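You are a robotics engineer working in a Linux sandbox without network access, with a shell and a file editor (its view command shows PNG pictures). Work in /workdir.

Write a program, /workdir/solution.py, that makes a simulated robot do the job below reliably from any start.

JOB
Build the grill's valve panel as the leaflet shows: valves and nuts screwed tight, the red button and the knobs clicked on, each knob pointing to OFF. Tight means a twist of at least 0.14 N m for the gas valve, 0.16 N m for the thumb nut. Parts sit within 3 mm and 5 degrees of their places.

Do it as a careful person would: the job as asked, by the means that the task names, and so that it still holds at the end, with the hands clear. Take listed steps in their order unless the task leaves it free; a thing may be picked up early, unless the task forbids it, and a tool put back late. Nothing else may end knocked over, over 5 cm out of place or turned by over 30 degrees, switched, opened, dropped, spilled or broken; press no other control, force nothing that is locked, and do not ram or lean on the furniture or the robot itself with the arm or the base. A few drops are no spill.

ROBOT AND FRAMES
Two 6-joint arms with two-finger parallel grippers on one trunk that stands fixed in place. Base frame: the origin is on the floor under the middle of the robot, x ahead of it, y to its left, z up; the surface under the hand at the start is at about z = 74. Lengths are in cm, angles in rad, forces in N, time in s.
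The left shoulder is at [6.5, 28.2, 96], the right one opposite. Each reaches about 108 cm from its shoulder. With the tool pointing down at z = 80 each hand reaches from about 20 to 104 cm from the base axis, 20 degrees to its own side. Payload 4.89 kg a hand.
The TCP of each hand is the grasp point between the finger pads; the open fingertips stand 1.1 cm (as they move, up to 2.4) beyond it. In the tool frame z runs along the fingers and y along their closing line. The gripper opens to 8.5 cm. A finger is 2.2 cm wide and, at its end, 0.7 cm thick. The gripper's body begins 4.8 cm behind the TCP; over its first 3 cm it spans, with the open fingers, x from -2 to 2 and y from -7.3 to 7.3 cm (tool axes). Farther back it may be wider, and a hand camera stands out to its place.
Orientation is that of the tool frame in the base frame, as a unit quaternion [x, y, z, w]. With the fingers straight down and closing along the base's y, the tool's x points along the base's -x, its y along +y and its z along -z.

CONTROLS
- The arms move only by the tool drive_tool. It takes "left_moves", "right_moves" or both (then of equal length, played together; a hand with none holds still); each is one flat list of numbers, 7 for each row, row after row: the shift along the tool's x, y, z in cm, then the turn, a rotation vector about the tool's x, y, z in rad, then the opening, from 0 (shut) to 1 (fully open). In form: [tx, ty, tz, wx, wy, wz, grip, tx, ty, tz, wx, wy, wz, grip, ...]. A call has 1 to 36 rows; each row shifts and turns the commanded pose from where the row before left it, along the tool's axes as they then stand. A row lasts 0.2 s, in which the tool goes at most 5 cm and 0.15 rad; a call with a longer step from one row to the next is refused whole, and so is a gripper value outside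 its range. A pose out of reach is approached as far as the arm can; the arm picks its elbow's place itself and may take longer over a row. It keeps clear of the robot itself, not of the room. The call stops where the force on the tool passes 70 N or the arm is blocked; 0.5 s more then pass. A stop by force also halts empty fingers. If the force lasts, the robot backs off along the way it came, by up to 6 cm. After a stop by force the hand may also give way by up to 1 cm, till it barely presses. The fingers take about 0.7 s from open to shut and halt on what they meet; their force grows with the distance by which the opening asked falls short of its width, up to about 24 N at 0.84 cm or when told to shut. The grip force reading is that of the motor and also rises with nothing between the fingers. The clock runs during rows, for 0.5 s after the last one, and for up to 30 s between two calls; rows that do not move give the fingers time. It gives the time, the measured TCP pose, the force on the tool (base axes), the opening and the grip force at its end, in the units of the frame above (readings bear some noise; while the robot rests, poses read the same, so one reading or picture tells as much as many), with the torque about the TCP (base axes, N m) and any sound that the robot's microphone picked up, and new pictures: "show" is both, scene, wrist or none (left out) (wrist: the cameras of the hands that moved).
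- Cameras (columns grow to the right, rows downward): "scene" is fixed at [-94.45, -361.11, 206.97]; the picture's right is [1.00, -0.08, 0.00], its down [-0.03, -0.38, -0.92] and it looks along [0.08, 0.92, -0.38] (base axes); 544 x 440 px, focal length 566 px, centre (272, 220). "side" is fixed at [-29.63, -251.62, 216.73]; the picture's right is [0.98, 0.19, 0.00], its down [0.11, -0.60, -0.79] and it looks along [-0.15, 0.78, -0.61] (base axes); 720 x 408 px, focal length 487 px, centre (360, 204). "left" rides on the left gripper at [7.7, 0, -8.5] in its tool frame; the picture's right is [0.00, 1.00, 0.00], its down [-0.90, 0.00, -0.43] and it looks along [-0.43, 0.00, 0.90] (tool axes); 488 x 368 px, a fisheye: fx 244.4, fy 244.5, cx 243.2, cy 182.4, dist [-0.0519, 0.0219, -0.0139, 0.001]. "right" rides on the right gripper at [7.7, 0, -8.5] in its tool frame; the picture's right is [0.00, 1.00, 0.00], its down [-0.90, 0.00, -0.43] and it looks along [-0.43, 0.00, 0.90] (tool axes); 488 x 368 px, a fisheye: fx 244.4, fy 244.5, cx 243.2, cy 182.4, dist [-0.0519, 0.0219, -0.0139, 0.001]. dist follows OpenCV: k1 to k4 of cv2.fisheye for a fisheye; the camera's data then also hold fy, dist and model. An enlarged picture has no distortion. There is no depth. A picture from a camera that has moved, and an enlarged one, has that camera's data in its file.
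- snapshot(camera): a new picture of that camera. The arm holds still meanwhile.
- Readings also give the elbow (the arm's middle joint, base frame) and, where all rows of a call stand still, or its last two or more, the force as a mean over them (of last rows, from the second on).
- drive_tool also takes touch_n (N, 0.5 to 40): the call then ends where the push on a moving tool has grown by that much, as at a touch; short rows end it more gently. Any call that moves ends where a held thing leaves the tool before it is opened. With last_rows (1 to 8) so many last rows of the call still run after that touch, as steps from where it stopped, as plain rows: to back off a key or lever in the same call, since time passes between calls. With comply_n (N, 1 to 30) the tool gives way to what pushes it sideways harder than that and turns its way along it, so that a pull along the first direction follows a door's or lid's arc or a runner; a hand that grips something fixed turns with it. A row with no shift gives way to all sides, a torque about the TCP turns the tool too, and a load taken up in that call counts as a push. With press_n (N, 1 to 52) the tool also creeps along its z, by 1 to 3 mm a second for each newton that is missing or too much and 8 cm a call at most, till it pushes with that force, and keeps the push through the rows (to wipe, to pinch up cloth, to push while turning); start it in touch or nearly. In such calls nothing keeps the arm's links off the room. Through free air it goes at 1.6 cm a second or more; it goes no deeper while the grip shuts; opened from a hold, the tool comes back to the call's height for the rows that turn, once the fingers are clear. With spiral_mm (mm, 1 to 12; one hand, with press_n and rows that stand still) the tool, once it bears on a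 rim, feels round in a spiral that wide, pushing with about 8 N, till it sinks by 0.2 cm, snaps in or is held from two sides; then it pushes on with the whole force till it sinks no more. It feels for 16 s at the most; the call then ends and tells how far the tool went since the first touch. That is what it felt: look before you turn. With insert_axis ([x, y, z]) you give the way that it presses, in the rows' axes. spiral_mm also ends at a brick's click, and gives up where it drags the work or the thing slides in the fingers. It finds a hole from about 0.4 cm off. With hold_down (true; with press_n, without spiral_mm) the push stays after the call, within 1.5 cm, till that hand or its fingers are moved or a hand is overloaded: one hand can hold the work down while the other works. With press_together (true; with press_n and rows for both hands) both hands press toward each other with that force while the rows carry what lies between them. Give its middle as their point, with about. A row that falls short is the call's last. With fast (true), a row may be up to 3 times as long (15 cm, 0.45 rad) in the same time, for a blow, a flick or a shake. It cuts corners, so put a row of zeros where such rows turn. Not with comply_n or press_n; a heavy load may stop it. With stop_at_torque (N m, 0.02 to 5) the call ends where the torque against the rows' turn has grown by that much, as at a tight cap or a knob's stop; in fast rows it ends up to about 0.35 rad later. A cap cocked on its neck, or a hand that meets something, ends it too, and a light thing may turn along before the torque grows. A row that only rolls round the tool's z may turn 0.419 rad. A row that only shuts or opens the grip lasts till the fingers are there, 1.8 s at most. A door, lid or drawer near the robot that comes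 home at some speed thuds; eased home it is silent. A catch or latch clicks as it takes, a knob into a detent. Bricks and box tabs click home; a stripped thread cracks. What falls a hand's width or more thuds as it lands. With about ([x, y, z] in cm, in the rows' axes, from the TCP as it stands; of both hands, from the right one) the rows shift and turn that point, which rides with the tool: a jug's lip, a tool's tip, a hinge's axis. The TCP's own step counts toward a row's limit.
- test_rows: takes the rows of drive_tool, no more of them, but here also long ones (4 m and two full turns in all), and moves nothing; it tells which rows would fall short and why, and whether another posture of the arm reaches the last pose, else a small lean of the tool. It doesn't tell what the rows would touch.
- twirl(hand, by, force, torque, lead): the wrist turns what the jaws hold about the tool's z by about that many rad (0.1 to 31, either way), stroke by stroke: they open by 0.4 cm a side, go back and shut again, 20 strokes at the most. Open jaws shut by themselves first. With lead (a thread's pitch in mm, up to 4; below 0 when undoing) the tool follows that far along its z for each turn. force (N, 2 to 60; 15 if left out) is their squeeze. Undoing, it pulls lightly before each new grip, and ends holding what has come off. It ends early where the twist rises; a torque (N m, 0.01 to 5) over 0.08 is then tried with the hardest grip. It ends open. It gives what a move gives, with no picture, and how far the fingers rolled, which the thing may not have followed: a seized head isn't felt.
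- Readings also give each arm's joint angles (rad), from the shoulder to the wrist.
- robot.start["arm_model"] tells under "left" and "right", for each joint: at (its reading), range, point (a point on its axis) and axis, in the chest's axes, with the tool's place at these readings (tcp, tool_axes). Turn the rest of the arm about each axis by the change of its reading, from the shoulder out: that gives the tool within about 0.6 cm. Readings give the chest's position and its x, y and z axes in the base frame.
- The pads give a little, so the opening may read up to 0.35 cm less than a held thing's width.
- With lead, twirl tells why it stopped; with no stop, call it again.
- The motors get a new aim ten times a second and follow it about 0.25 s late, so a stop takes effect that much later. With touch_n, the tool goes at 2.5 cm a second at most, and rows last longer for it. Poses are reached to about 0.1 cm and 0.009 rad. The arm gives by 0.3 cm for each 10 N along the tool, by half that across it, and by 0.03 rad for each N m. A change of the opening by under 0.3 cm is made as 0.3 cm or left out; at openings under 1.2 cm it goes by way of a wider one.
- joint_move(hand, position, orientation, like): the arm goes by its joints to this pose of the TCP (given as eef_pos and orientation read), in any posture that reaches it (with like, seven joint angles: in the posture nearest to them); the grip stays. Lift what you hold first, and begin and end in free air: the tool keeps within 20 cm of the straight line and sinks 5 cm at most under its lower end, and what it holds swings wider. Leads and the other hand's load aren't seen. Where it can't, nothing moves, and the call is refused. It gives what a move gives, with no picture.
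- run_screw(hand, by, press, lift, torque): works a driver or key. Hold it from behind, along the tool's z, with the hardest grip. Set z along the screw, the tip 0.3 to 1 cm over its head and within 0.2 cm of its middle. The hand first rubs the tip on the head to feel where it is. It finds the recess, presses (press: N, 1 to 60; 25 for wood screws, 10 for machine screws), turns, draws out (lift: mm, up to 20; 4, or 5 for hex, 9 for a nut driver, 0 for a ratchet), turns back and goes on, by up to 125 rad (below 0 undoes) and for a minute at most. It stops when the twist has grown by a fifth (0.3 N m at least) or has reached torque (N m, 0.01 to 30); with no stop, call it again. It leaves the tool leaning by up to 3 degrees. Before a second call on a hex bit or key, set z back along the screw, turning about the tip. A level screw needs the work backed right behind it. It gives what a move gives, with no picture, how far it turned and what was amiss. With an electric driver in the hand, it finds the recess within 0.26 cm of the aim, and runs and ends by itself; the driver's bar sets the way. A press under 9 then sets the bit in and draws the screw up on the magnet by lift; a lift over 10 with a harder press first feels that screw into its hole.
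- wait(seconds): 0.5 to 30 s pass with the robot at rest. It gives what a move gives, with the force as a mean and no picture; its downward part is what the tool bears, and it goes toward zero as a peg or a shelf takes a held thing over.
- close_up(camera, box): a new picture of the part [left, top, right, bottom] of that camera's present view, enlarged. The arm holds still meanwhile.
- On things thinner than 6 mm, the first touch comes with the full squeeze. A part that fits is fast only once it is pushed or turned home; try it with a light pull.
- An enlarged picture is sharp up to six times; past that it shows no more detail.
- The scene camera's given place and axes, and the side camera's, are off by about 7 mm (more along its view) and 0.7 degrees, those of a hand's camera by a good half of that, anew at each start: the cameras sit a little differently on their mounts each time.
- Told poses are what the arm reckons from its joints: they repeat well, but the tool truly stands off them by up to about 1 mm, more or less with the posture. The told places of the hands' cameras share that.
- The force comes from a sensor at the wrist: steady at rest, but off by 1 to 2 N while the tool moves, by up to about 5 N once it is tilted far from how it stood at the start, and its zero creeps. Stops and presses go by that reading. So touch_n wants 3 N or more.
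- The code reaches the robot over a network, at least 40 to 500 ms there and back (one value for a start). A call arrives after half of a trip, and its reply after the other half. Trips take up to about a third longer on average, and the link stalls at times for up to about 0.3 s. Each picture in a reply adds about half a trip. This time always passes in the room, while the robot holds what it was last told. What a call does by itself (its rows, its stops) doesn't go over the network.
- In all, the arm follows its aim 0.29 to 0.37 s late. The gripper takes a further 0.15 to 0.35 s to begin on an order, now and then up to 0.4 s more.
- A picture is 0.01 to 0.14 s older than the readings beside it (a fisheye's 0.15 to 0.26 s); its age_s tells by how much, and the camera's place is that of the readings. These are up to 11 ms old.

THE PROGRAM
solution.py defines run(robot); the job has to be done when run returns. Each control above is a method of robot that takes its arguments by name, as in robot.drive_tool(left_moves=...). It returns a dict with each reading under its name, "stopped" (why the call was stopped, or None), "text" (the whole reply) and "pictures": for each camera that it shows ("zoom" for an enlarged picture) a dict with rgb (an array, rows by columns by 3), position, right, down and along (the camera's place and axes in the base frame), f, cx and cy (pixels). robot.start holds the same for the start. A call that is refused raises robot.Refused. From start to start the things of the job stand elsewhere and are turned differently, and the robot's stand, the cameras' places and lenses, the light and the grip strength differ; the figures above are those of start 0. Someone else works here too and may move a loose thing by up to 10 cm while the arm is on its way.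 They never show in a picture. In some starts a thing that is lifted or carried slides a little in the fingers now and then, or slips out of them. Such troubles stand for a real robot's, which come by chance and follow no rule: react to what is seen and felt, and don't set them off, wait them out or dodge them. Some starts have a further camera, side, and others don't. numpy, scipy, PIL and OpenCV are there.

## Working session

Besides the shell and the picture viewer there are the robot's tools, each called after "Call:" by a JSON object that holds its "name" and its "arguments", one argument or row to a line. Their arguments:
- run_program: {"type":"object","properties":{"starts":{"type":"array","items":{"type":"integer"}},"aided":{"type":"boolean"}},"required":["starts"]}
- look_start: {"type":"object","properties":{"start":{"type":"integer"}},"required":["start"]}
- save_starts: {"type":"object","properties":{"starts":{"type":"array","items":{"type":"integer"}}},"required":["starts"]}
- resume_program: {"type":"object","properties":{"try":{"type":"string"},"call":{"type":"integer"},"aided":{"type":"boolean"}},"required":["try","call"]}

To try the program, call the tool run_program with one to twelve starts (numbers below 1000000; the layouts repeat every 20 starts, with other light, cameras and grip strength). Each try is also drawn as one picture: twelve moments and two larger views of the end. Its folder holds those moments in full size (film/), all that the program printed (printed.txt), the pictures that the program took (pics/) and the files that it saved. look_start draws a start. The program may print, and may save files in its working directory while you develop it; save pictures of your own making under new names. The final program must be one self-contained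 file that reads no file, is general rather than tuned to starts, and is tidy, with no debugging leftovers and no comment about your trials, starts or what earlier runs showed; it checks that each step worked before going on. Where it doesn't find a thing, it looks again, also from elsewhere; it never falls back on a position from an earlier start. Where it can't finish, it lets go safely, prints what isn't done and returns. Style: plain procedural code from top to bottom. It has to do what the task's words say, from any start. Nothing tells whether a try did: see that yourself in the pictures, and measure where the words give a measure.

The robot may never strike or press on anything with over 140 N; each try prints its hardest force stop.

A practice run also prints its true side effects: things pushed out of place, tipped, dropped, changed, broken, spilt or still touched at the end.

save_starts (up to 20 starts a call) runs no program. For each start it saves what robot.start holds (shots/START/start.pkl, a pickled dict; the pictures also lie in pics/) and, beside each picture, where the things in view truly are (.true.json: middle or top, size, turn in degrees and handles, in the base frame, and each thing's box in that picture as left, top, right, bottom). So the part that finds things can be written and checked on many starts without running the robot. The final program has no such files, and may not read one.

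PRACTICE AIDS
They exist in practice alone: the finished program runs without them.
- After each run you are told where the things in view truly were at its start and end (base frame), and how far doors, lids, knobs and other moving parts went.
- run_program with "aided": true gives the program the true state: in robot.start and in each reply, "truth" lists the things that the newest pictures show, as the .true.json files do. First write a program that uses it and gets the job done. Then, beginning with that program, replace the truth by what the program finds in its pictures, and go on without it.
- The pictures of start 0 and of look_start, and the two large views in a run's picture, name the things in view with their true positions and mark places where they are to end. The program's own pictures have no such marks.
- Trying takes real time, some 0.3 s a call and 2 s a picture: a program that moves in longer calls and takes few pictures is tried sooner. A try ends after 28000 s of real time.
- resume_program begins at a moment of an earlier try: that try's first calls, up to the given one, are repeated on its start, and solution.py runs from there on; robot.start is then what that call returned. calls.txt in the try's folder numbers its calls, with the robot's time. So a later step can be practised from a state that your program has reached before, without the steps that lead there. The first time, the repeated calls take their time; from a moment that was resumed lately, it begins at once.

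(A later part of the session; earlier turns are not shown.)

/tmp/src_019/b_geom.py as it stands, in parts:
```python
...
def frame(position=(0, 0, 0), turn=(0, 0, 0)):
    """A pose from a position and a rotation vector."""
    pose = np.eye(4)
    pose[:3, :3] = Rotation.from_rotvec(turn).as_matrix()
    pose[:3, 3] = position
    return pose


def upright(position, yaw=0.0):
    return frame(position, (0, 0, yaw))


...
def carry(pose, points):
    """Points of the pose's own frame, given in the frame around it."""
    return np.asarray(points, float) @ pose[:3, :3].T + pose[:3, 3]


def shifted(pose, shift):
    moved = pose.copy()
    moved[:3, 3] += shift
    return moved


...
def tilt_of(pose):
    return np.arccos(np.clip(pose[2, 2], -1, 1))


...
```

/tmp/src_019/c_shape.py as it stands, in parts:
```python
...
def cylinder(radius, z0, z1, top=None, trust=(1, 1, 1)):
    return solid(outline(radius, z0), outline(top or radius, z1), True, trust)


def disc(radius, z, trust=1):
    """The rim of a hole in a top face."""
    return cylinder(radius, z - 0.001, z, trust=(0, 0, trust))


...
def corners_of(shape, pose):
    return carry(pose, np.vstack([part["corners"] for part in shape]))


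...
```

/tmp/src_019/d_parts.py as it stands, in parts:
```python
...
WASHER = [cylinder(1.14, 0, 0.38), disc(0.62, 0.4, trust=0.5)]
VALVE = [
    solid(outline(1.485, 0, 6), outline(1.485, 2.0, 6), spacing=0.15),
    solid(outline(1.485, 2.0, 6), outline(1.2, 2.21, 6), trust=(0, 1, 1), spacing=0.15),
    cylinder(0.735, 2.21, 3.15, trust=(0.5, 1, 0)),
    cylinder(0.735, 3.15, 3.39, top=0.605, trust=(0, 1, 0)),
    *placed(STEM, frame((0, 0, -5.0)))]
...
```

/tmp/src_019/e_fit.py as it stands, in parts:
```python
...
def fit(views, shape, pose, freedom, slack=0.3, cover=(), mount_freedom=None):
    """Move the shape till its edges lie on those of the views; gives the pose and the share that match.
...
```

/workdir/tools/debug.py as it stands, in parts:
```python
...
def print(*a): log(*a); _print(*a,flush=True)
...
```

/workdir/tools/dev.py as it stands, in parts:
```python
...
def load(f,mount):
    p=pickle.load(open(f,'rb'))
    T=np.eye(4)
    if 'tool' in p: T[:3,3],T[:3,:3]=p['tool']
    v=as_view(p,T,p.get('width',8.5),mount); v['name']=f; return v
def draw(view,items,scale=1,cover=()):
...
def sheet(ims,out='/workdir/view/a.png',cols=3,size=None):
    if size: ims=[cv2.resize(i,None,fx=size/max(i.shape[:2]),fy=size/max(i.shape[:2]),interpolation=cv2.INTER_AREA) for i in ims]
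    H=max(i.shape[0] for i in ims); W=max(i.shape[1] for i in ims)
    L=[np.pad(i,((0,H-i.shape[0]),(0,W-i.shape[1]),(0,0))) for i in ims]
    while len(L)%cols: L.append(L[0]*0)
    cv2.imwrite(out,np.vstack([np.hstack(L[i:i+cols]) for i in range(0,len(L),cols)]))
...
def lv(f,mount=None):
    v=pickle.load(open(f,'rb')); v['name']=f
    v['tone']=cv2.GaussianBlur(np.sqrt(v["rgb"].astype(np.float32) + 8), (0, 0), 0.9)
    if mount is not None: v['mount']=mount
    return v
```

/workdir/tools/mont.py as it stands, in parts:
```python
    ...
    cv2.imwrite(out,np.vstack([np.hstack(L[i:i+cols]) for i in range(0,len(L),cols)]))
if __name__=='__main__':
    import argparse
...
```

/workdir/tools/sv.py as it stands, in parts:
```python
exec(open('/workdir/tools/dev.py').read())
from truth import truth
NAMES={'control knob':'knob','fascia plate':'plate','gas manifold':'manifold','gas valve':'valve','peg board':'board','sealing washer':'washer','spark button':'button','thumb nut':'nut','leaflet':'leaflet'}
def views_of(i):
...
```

```bash
cd /workdir; for f in runs/01[0-9]_*/printed.txt; do if grep -q "Trying" $f; then echo "== $f"; grep -E "Trying|Not done|built" $f | cut -c1-150; fi; done 2>/dev/null | head -150
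```

```text
== runs/015_start1/printed.txt
Trying again: the button does not sit in its place.
Trying again: no button is to be seen.
Trying again: no button is to be seen.
Trying again: no button is to be seen.
Not done: button
== runs/015_start2/printed.txt
Trying again: the right hand stopped short: out of reach.
Trying again: the right hand stopped short: out of reach.
Trying again: the right hand stopped short: out of reach.
Trying again: the right hand stopped short: out of reach.
== runs/015_start3/printed.txt
Trying again: the right hand stopped short: out of reach.
Trying again: the right hand stopped short: out of reach.
Trying again: the right hand stopped short: out of reach.
Trying again: the right hand stopped short: out of reach.
== runs/015_start4/printed.txt
Trying again: the left hand stopped short: out of reach.
Trying again: the button does not sit in its place.
Trying again: no button is to be seen.
Trying again: no button is to be seen.
Not done: button
== runs/017_start10/printed.txt
Trying again: the left hand stopped short: out of reach.
Trying again: the fingers met something on their way to the valve.
Trying again: the fingers met something on their way to the valve.
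Trying again: the fingers met something on their way to the valve.
The panel is built.
== runs/017_start2/printed.txt
Trying again: the nut does not sit in its place.
Trying again: the nut did not go onto its pin.
Trying again: the nut did not go onto its pin.
Trying again: the nut did not go onto its pin.
Not done: nut, nut, knob, knob, knob, button
== runs/017_start3/printed.txt
Trying again: the fingers did not get the valve.
The panel is built.
== runs/017_start5/printed.txt
Trying again: the left hand stopped short: out of reach.
Trying again: the fingers did not get the knob.
The panel is built.
== runs/017_start6/printed.txt
Trying again: the fingers did not get the valve.
Trying again: the valve is out of reach.
Trying again: the fingers met something on their way to the valve.
Trying again: the valve is out of reach.
Not done: valve, valve, valve, plate, nut, nut, knob, knob, knob, button
== runs/017_start8/printed.txt
Trying again: the washer does not sit in its place.
Trying again: no washer is to be seen.
Trying again: no washer is to be seen.
Trying again: no washer is to be seen.
Not done: washer, valve, valve, valve, plate, nut, nut, knob, knob, knob, button
== runs/017_start9/printed.txt
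Trying again: the left hand stopped short: stopped in row 4 (left hand): the held thing left the tool; the commanded pose is now the measured one.
The panel is built.
== runs/019_start1/printed.txt
Trying again: forced.
Trying again: forced.
Trying again: forced.
Trying again: forced.
Trying again: forced.
Trying again: forced.
The panel is built.
== runs/019_start10/printed.txt
Trying again: the washer is not where it should be.
The panel is built.
== runs/019_start15/printed.txt
Trying again: the valve slipped out of the fingers.
Trying again: the valve slipped out of the fingers.
Trying again: the fingers did not get the nut.
The panel is built.
== runs/019_start16/printed.txt
Trying again: the fingers did not get the valve.
The panel is built.
== runs/019_start17/printed.txt
Trying again: the washer is not where it should be.
Trying again: the valve is not where it should be.
The panel is built.
== runs/019_start19/printed.txt
Trying again: the knob slipped out of the fingers.
The panel is built.
== runs/019_start6/printed.txt
Trying again: the knob is not where it should be.
The panel is built.
```

```bash
cd /workdir; cat > /tmp/zs.py <<'E'
exec(open('/workdir/tools/dev.py').read())
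NAMES={'control knob':'knob','gas valve':'valve','sealing washer':'washer','spark button':'button','thumb nut':'nut','fascia plate':'plate'}
def zooms():
    seen=set()
    for f in sorted(glob.glob('/workdir/runs/020_*/s?.zooms')):
        for n,t in pickle.load(open(f,'rb')):
            key=(f[:-9],t['name'],tuple(np.round(t['centre'])))
            if key in seen: continue
            seen.add(key); yield f[:-8]+n+'.pkl',NAMES[t['name']],t
if __name__=='__main__':
    ims=[]
    for f,k,t in sorted(zooms(),key=lambda z:(z[1],z[2]['tilt'])):
        im=cv2.resize(lv(f)['rgb'][::-1,::-1,::-1].copy(),(200,200),interpolation=cv2.INTER_AREA)
        cv2.putText(im,'%s %s %s t%d'%(f.split('start')[1].split('/')[0],f[-8:-4],k,t['tilt']),(2,12),0,0.4,(255,0,255)); ims.append(im)
    print(len(ims)); sheet(ims,cols=9)
E
python3 /tmp/zs.py
```

```text
49
```

View /workdir/view/a.png

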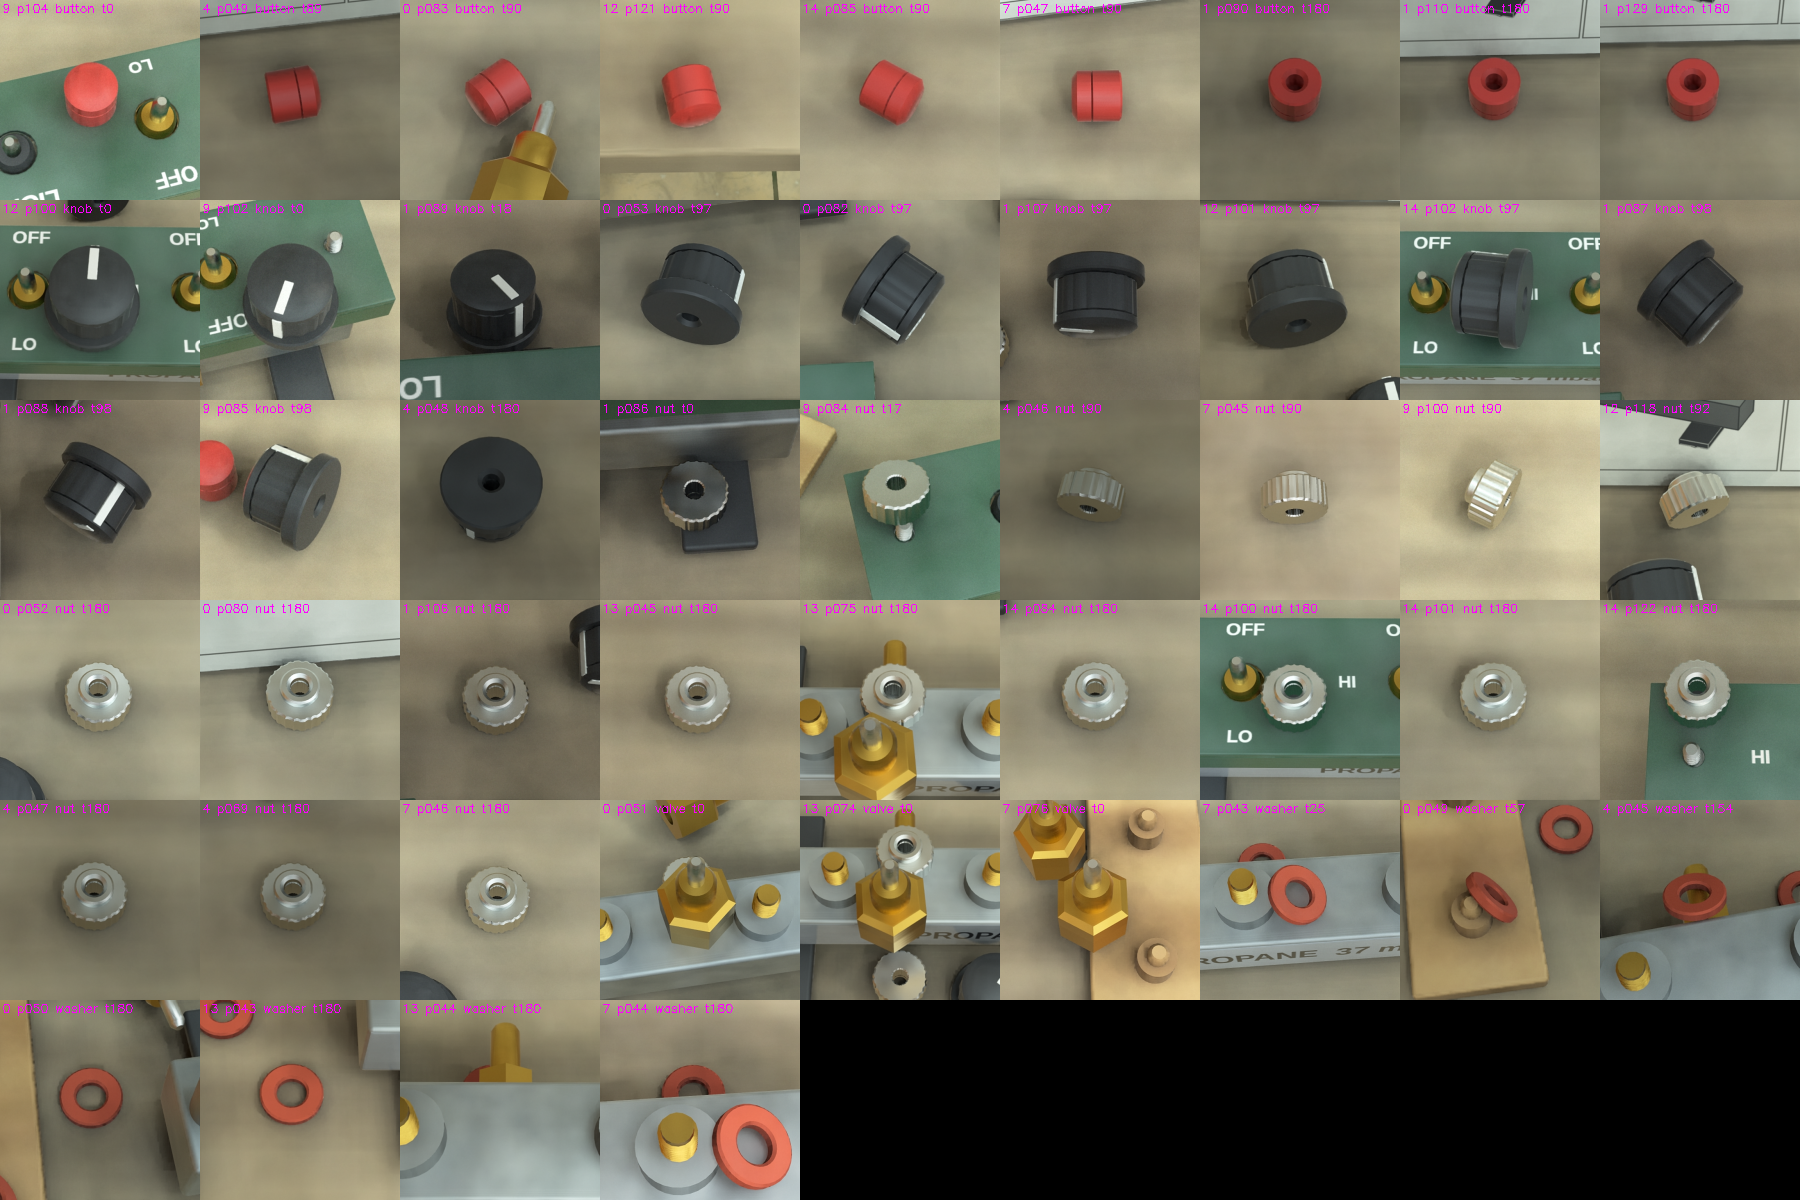

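```bash
cd /workdir; cp -r src /tmp/src_020; cat > /tmp/hyp.py <<'E'
__name__='x'
exec(open('/tmp/zs.py').read())
import os
from multiprocessing import Pool
def ring(radius,z,trust=1): return cylinder(radius, z - 0.001, z, trust=(trust, 0, 0))
NEW={
'nut':[cylinder(0.75, 0, 0.53, trust=(0.5, 0.5, 0)), cylinder(1.178, 0.53, 1.4), disc(0.342, 1.41), ring(0.45,0)],
'knob':[cylinder(1.8, 0, 0.46), cylinder(1.46, 0.46, 2.2, top=1.51, trust=(0.3, 0.5, 1)), ring(0.46,0,2), cylinder(1.51,2.2,2.37,top=1.3,trust=(0,1,0)), disc(1.51,1.85,0.3)],
'button':[cylinder(0.956, 0, 1.54,trust=(1,1,1)), cylinder(0.956,1.54,1.8,top=0.7,trust=(0,1,0.3)), ring(0.47,0,2), disc(0.96,1.05,0.7)],
'washer':WASHER,'valve':VALVE}
HEIGHT={'nut':1.4,'knob':2.38,'button':1.8,'washer':0.38,'valve':2.6}
def rested(shape,turn,place):
    c=corners_of(shape,turn)
    return place@shifted(turn,(*-(c.max(0)+c.min(0))[:2]/2,-c[:,2].min()))
def hyps(kind,place):
    S=NEW[kind]; out=[]
    tilts={'washer':(0,0.5,1.0),'valve':(0,np.pi/2),'knob':(0,0.35,1.7,np.pi)}.get(kind,(0,0.35,np.pi/2,np.pi))
    for t in tilts:
        yaws=np.arange(12)*np.pi/6 if 1.2<t<2 else np.arange(6)*np.pi/3 if 0<t<2 else np.arange(3)*np.pi/9 if kind=='valve' else [0]
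        out+=[(t,rested(S,upright((0,0,0),y)@frame(turn=(0,t,0)),place)) for y in yaws]
    return out
def one(a):
    f,k,t=a
    v=lv(f); c=np.array(t['centre']); rng=np.random.default_rng(1)
    lv_=min((0,1,2,3.8,8.05),key=lambda l:abs(l-(t['foot_top_z'][0]-74+ (0.8 if k=='knob' and 80<t['tilt']<110 else 0))))
    place=upright((*(c[:2]+rng.normal(0,0.25,2)),74+lv_))
    best={}
    t0=time.time()
    for tl,h in hyps(k,place):
        lean=0<tl<1.2
        p,m=fit([v],NEW[k],h,(0.5,0.5,0.1,0.2*lean,0.2*lean,0.25),0.5)
        key=round(np.degrees(tl))
        if m>best.get(key,(0,))[0]: best[key]=(m,p)
    b=max(best,key=lambda q:best[q][0])
    p=best[b][1]; ctr=carry(p,(0,0,{'valve':2.4}.get(k,HEIGHT[k]/2)))
    return '%-4s %s %-6s t%-4d'%(f.split('start')[1].split('/')[0],f[-8:-4],k,t['tilt'])+' '.join('%d:%.2f%s'%(q,best[q][0],'*' if q==b else ' ') for q in best)+' tilt %.0f err %s %.1fs'%(np.degrees(tilt_of(p)),(ctr-c).round(2),time.time()-t0), draw(v,[(NEW[k],p)])
Z=sorted(zooms(),key=lambda z:(z[1],z[2]['tilt']))
import __main__; __main__.one=one; one.__module__='__main__'
R=Pool(os.cpu_count()).map(one,Z)
for r,_ in R: print(r)
sheet([i for _,i in R],cols=9,size=200)
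E
nproc; OMP_NUM_THREADS=1 python3 /tmp/hyp.py
```

```text
2
9    p104 button t0   0:0.77* 20:0.76  90:0.55  180:0.58  tilt 0 err [-0.03  0.06  0.  ] 0.4s
4    p049 button t89  0:0.43  20:0.47  90:0.72* 180:0.30  tilt 90 err [-0.01  0.04  0.03] 0.5s
0    p083 button t90  0:0.37  20:0.49  90:0.74* 180:0.26  tilt 90 err [ 0.02 -0.05  0.02] 0.4s
12   p121 button t90  0:0.39  20:0.45  90:0.73* 180:0.29  tilt 90 err [-0.18  0.03 -0.08] 0.4s
14   p085 button t90  0:0.32  20:0.44  90:0.72* 180:0.29  tilt 90 err [ 0.05 -0.02 -0.04] 0.5s
7    p047 button t90  0:0.43  20:0.44  90:0.68* 180:0.22  tilt 90 err [-0.12 -0.04  0.02] 0.5s
1    p090 button t180 0:0.65  20:0.54  90:0.49  180:0.73* tilt 180 err [ 0.07 -0.05 -0.03] 0.4s
1    p110 button t180 0:0.53  20:0.52  90:0.48  180:0.74* tilt 180 err [ 0.07 -0.02 -0.03] 0.5s
1    p129 button t180 0:0.66  20:0.53  90:0.50  180:0.76* tilt 180 err [ 0.12  0.03 -0.02] 0.4s
12   p100 knob   t0   0:0.72* 20:0.57  97:0.43  180:0.28  tilt 0 err [-0.04  0.01 -0.09] 0.6s
9    p102 knob   t0   0:0.74* 20:0.64  97:0.45  180:0.35  tilt 0 err [-0.02  0.09 -0.02] 0.6s
1    p089 knob   t18  0:0.55  20:0.75* 97:0.43  180:0.44  tilt 18 err [-0.1   0.02 -0.1 ] 0.5s
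0    p053 knob   t97  0:0.23  20:0.38  97:0.69* 180:0.27  tilt 97 err [ 0.05 -0.1   0.11] 0.6s
0    p082 knob   t97  0:0.33  20:0.38  97:0.67* 180:0.32  tilt 97 err [-0.04 -0.1   0.03] 0.6s
1    p107 knob   t97  0:0.40  20:0.43  97:0.75* 180:0.37  tilt 97 err [-0.19 -0.03 -0.04] 0.6s
12   p101 knob   t97  0:0.32  20:0.43  97:0.65* 180:0.29  tilt 97 err [-0.17  0.    0.05] 0.6s
14   p102 knob   t97  0:0.40  20:0.39  97:0.60* 180:0.28  tilt 97 err [-0.11  0.07  0.14] 0.6s
1    p087 knob   t98  0:0.34  20:0.42  97:0.68* 180:0.33  tilt 97 err [-0.15 -0.07  0.03] 0.5s
1    p088 knob   t98  0:0.36  20:0.41  97:0.75* 180:0.38  tilt 97 err [-0.19  0.07 -0.01] 0.5s
9    p085 knob   t98  0:0.40  20:0.47  97:0.64* 180:0.41  tilt 97 err [-0.06  0.13  0.12] 0.5s
4    p048 knob   t180 0:0.33  20:0.44  97:0.36  180:0.69* tilt 180 err [ 0.05  0.06 -0.11] 0.5s
1    p086 nut    t0   0:0.85* 20:0.74  90:0.53  180:0.50  tilt 0 err [-0.15 -0.03 -0.05] 0.4s
9    p084 nut    t17  0:0.56  20:0.86* 90:0.49  180:0.38  tilt 18 err [-0.11 -0.11 -0.03] 0.4s
4    p046 nut    t90  0:0.34  20:0.39  90:0.68* 180:0.37  tilt 90 err [0.06 0.03 0.02] 0.4s
7    p045 nut    t90  0:0.36  20:0.41  90:0.68* 180:0.45  tilt 90 err [0.01 0.01 0.01] 0.4s
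9    p100 nut    t90  0:0.41  20:0.50  90:0.63* 180:0.47  tilt 90 err [-0.    0.15 -0.  ] 0.4s
12   p118 nut    t92  0:0.46  20:0.46  90:0.50* 180:0.44  tilt 90 err [ 0.04  0.09 -0.03] 0.4s
0    p052 nut    t180 0:0.68  20:0.66  90:0.48  180:0.72* tilt 180 err [ 0.02 -0.09  0.02] 0.4s
0    p080 nut    t180 0:0.36  20:0.65* 90:0.53  180:0.50  tilt 25 err [0.13 0.04 0.17] 0.4s
1    p106 nut    t180 0:0.58  20:0.61  90:0.50  180:0.71* tilt 180 err [-0.13 -0.05 -0.04] 0.4s
13   p045 nut    t180 0:0.56  20:0.63* 90:0.49  180:0.48  tilt 26 err [-0.08  0.09  0.17] 0.4s
13   p075 nut    t180 0:0.57  20:0.52  90:0.48  180:0.65* tilt 180 err [-0.03  0.08 -0.02] 0.5s
14   p084 nut    t180 0:0.65  20:0.68* 90:0.51  180:0.68  tilt 22 err [0.1  0.06 0.22] 0.6s
14   p100 nut    t180 0:0.69  20:0.73  90:0.54  180:0.73* tilt 180 err [-0.03  0.04 -0.  ] 0.5s
14   p101 nut    t180 0:0.63  20:0.64  90:0.47  180:0.69* tilt 180 err [0.01 0.06 0.05] 0.6s
14   p122 nut    t180 0:0.71  20:0.67  90:0.51  180:0.75* tilt 180 err [ 0.03 -0.12 -0.02] 0.4s
4    p047 nut    t180 0:0.65  20:0.60  90:0.42  180:0.68* tilt 180 err [-0.01  0.01 -0.01] 0.5s
4    p069 nut    t180 0:0.63  20:0.64  90:0.45  180:0.68* tilt 180 err [ 0.03  0.06 -0.01] 0.4s
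7    p046 nut    t180 0:0.60  20:0.63* 90:0.48  180:0.54  tilt 24 err [-0.02 -0.07  0.18] 0.4s
0    p051 valve  t0   0:0.83* 90:0.32  tilt 0 err [ 0.09 -0.05  0.01] 0.6s
13   p074 valve  t0   0:0.84* 90:0.32  tilt 0 err [ 0.    0.15 -0.01] 0.6s
7    p076 valve  t0   0:0.83* 90:0.29  tilt 0 err [ 0.04  0.04 -0.06] 0.6s
7    p043 washer t25  0:0.55  29:0.79* 57:0.42  tilt 25 err [-0.07 -0.12  0.08] 0.2s
0    p049 washer t57  0:0.37  29:0.53  57:0.74* tilt 59 err [-0.13  0.06  0.02] 0.3s
4    p045 washer t154 0:0.44  29:0.53  57:0.59* tilt 71 err [ 0.01 -0.07 -0.47] 0.3s
0    p050 washer t180 0:0.81* 29:0.70  57:0.64  tilt 0 err [-0.14  0.13 -0.03] 0.2s
13   p043 washer t180 0:0.79* 29:0.71  57:0.62  tilt 0 err [-0.02  0.12 -0.  ] 0.2s
13   p044 washer t180 0:0.14  29:0.31* 57:0.26  tilt 45 err [ 0.37 -0.2   0.48] 0.3s
7    p044 washer t180 0:0.41  29:0.53  57:0.56* tilt 64 err [-0.19  0.11  0.86] 0.2s
```

```bash
cd /workdir; cat > /tmp/nut.py <<'E'
__name__='x'
exec(open('/tmp/zs.py').read())
ims=[]
for f,k,t in zooms():
    if k=='nut' and f[-8:-4] in ('p052','p045','p046','p100','p118','p101'):
        v=lv(f); im=v['rgb'][::-1,::-1,::-1]; h,w=im.shape[:2]
        ims.append(cv2.resize(im[h//4:3*h//4,w//4:3*w//4],(450,450),interpolation=cv2.INTER_CUBIC))
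sheet(ims,cols=4)
E
python3 /tmp/nut.py
```

```text
(no output)
```

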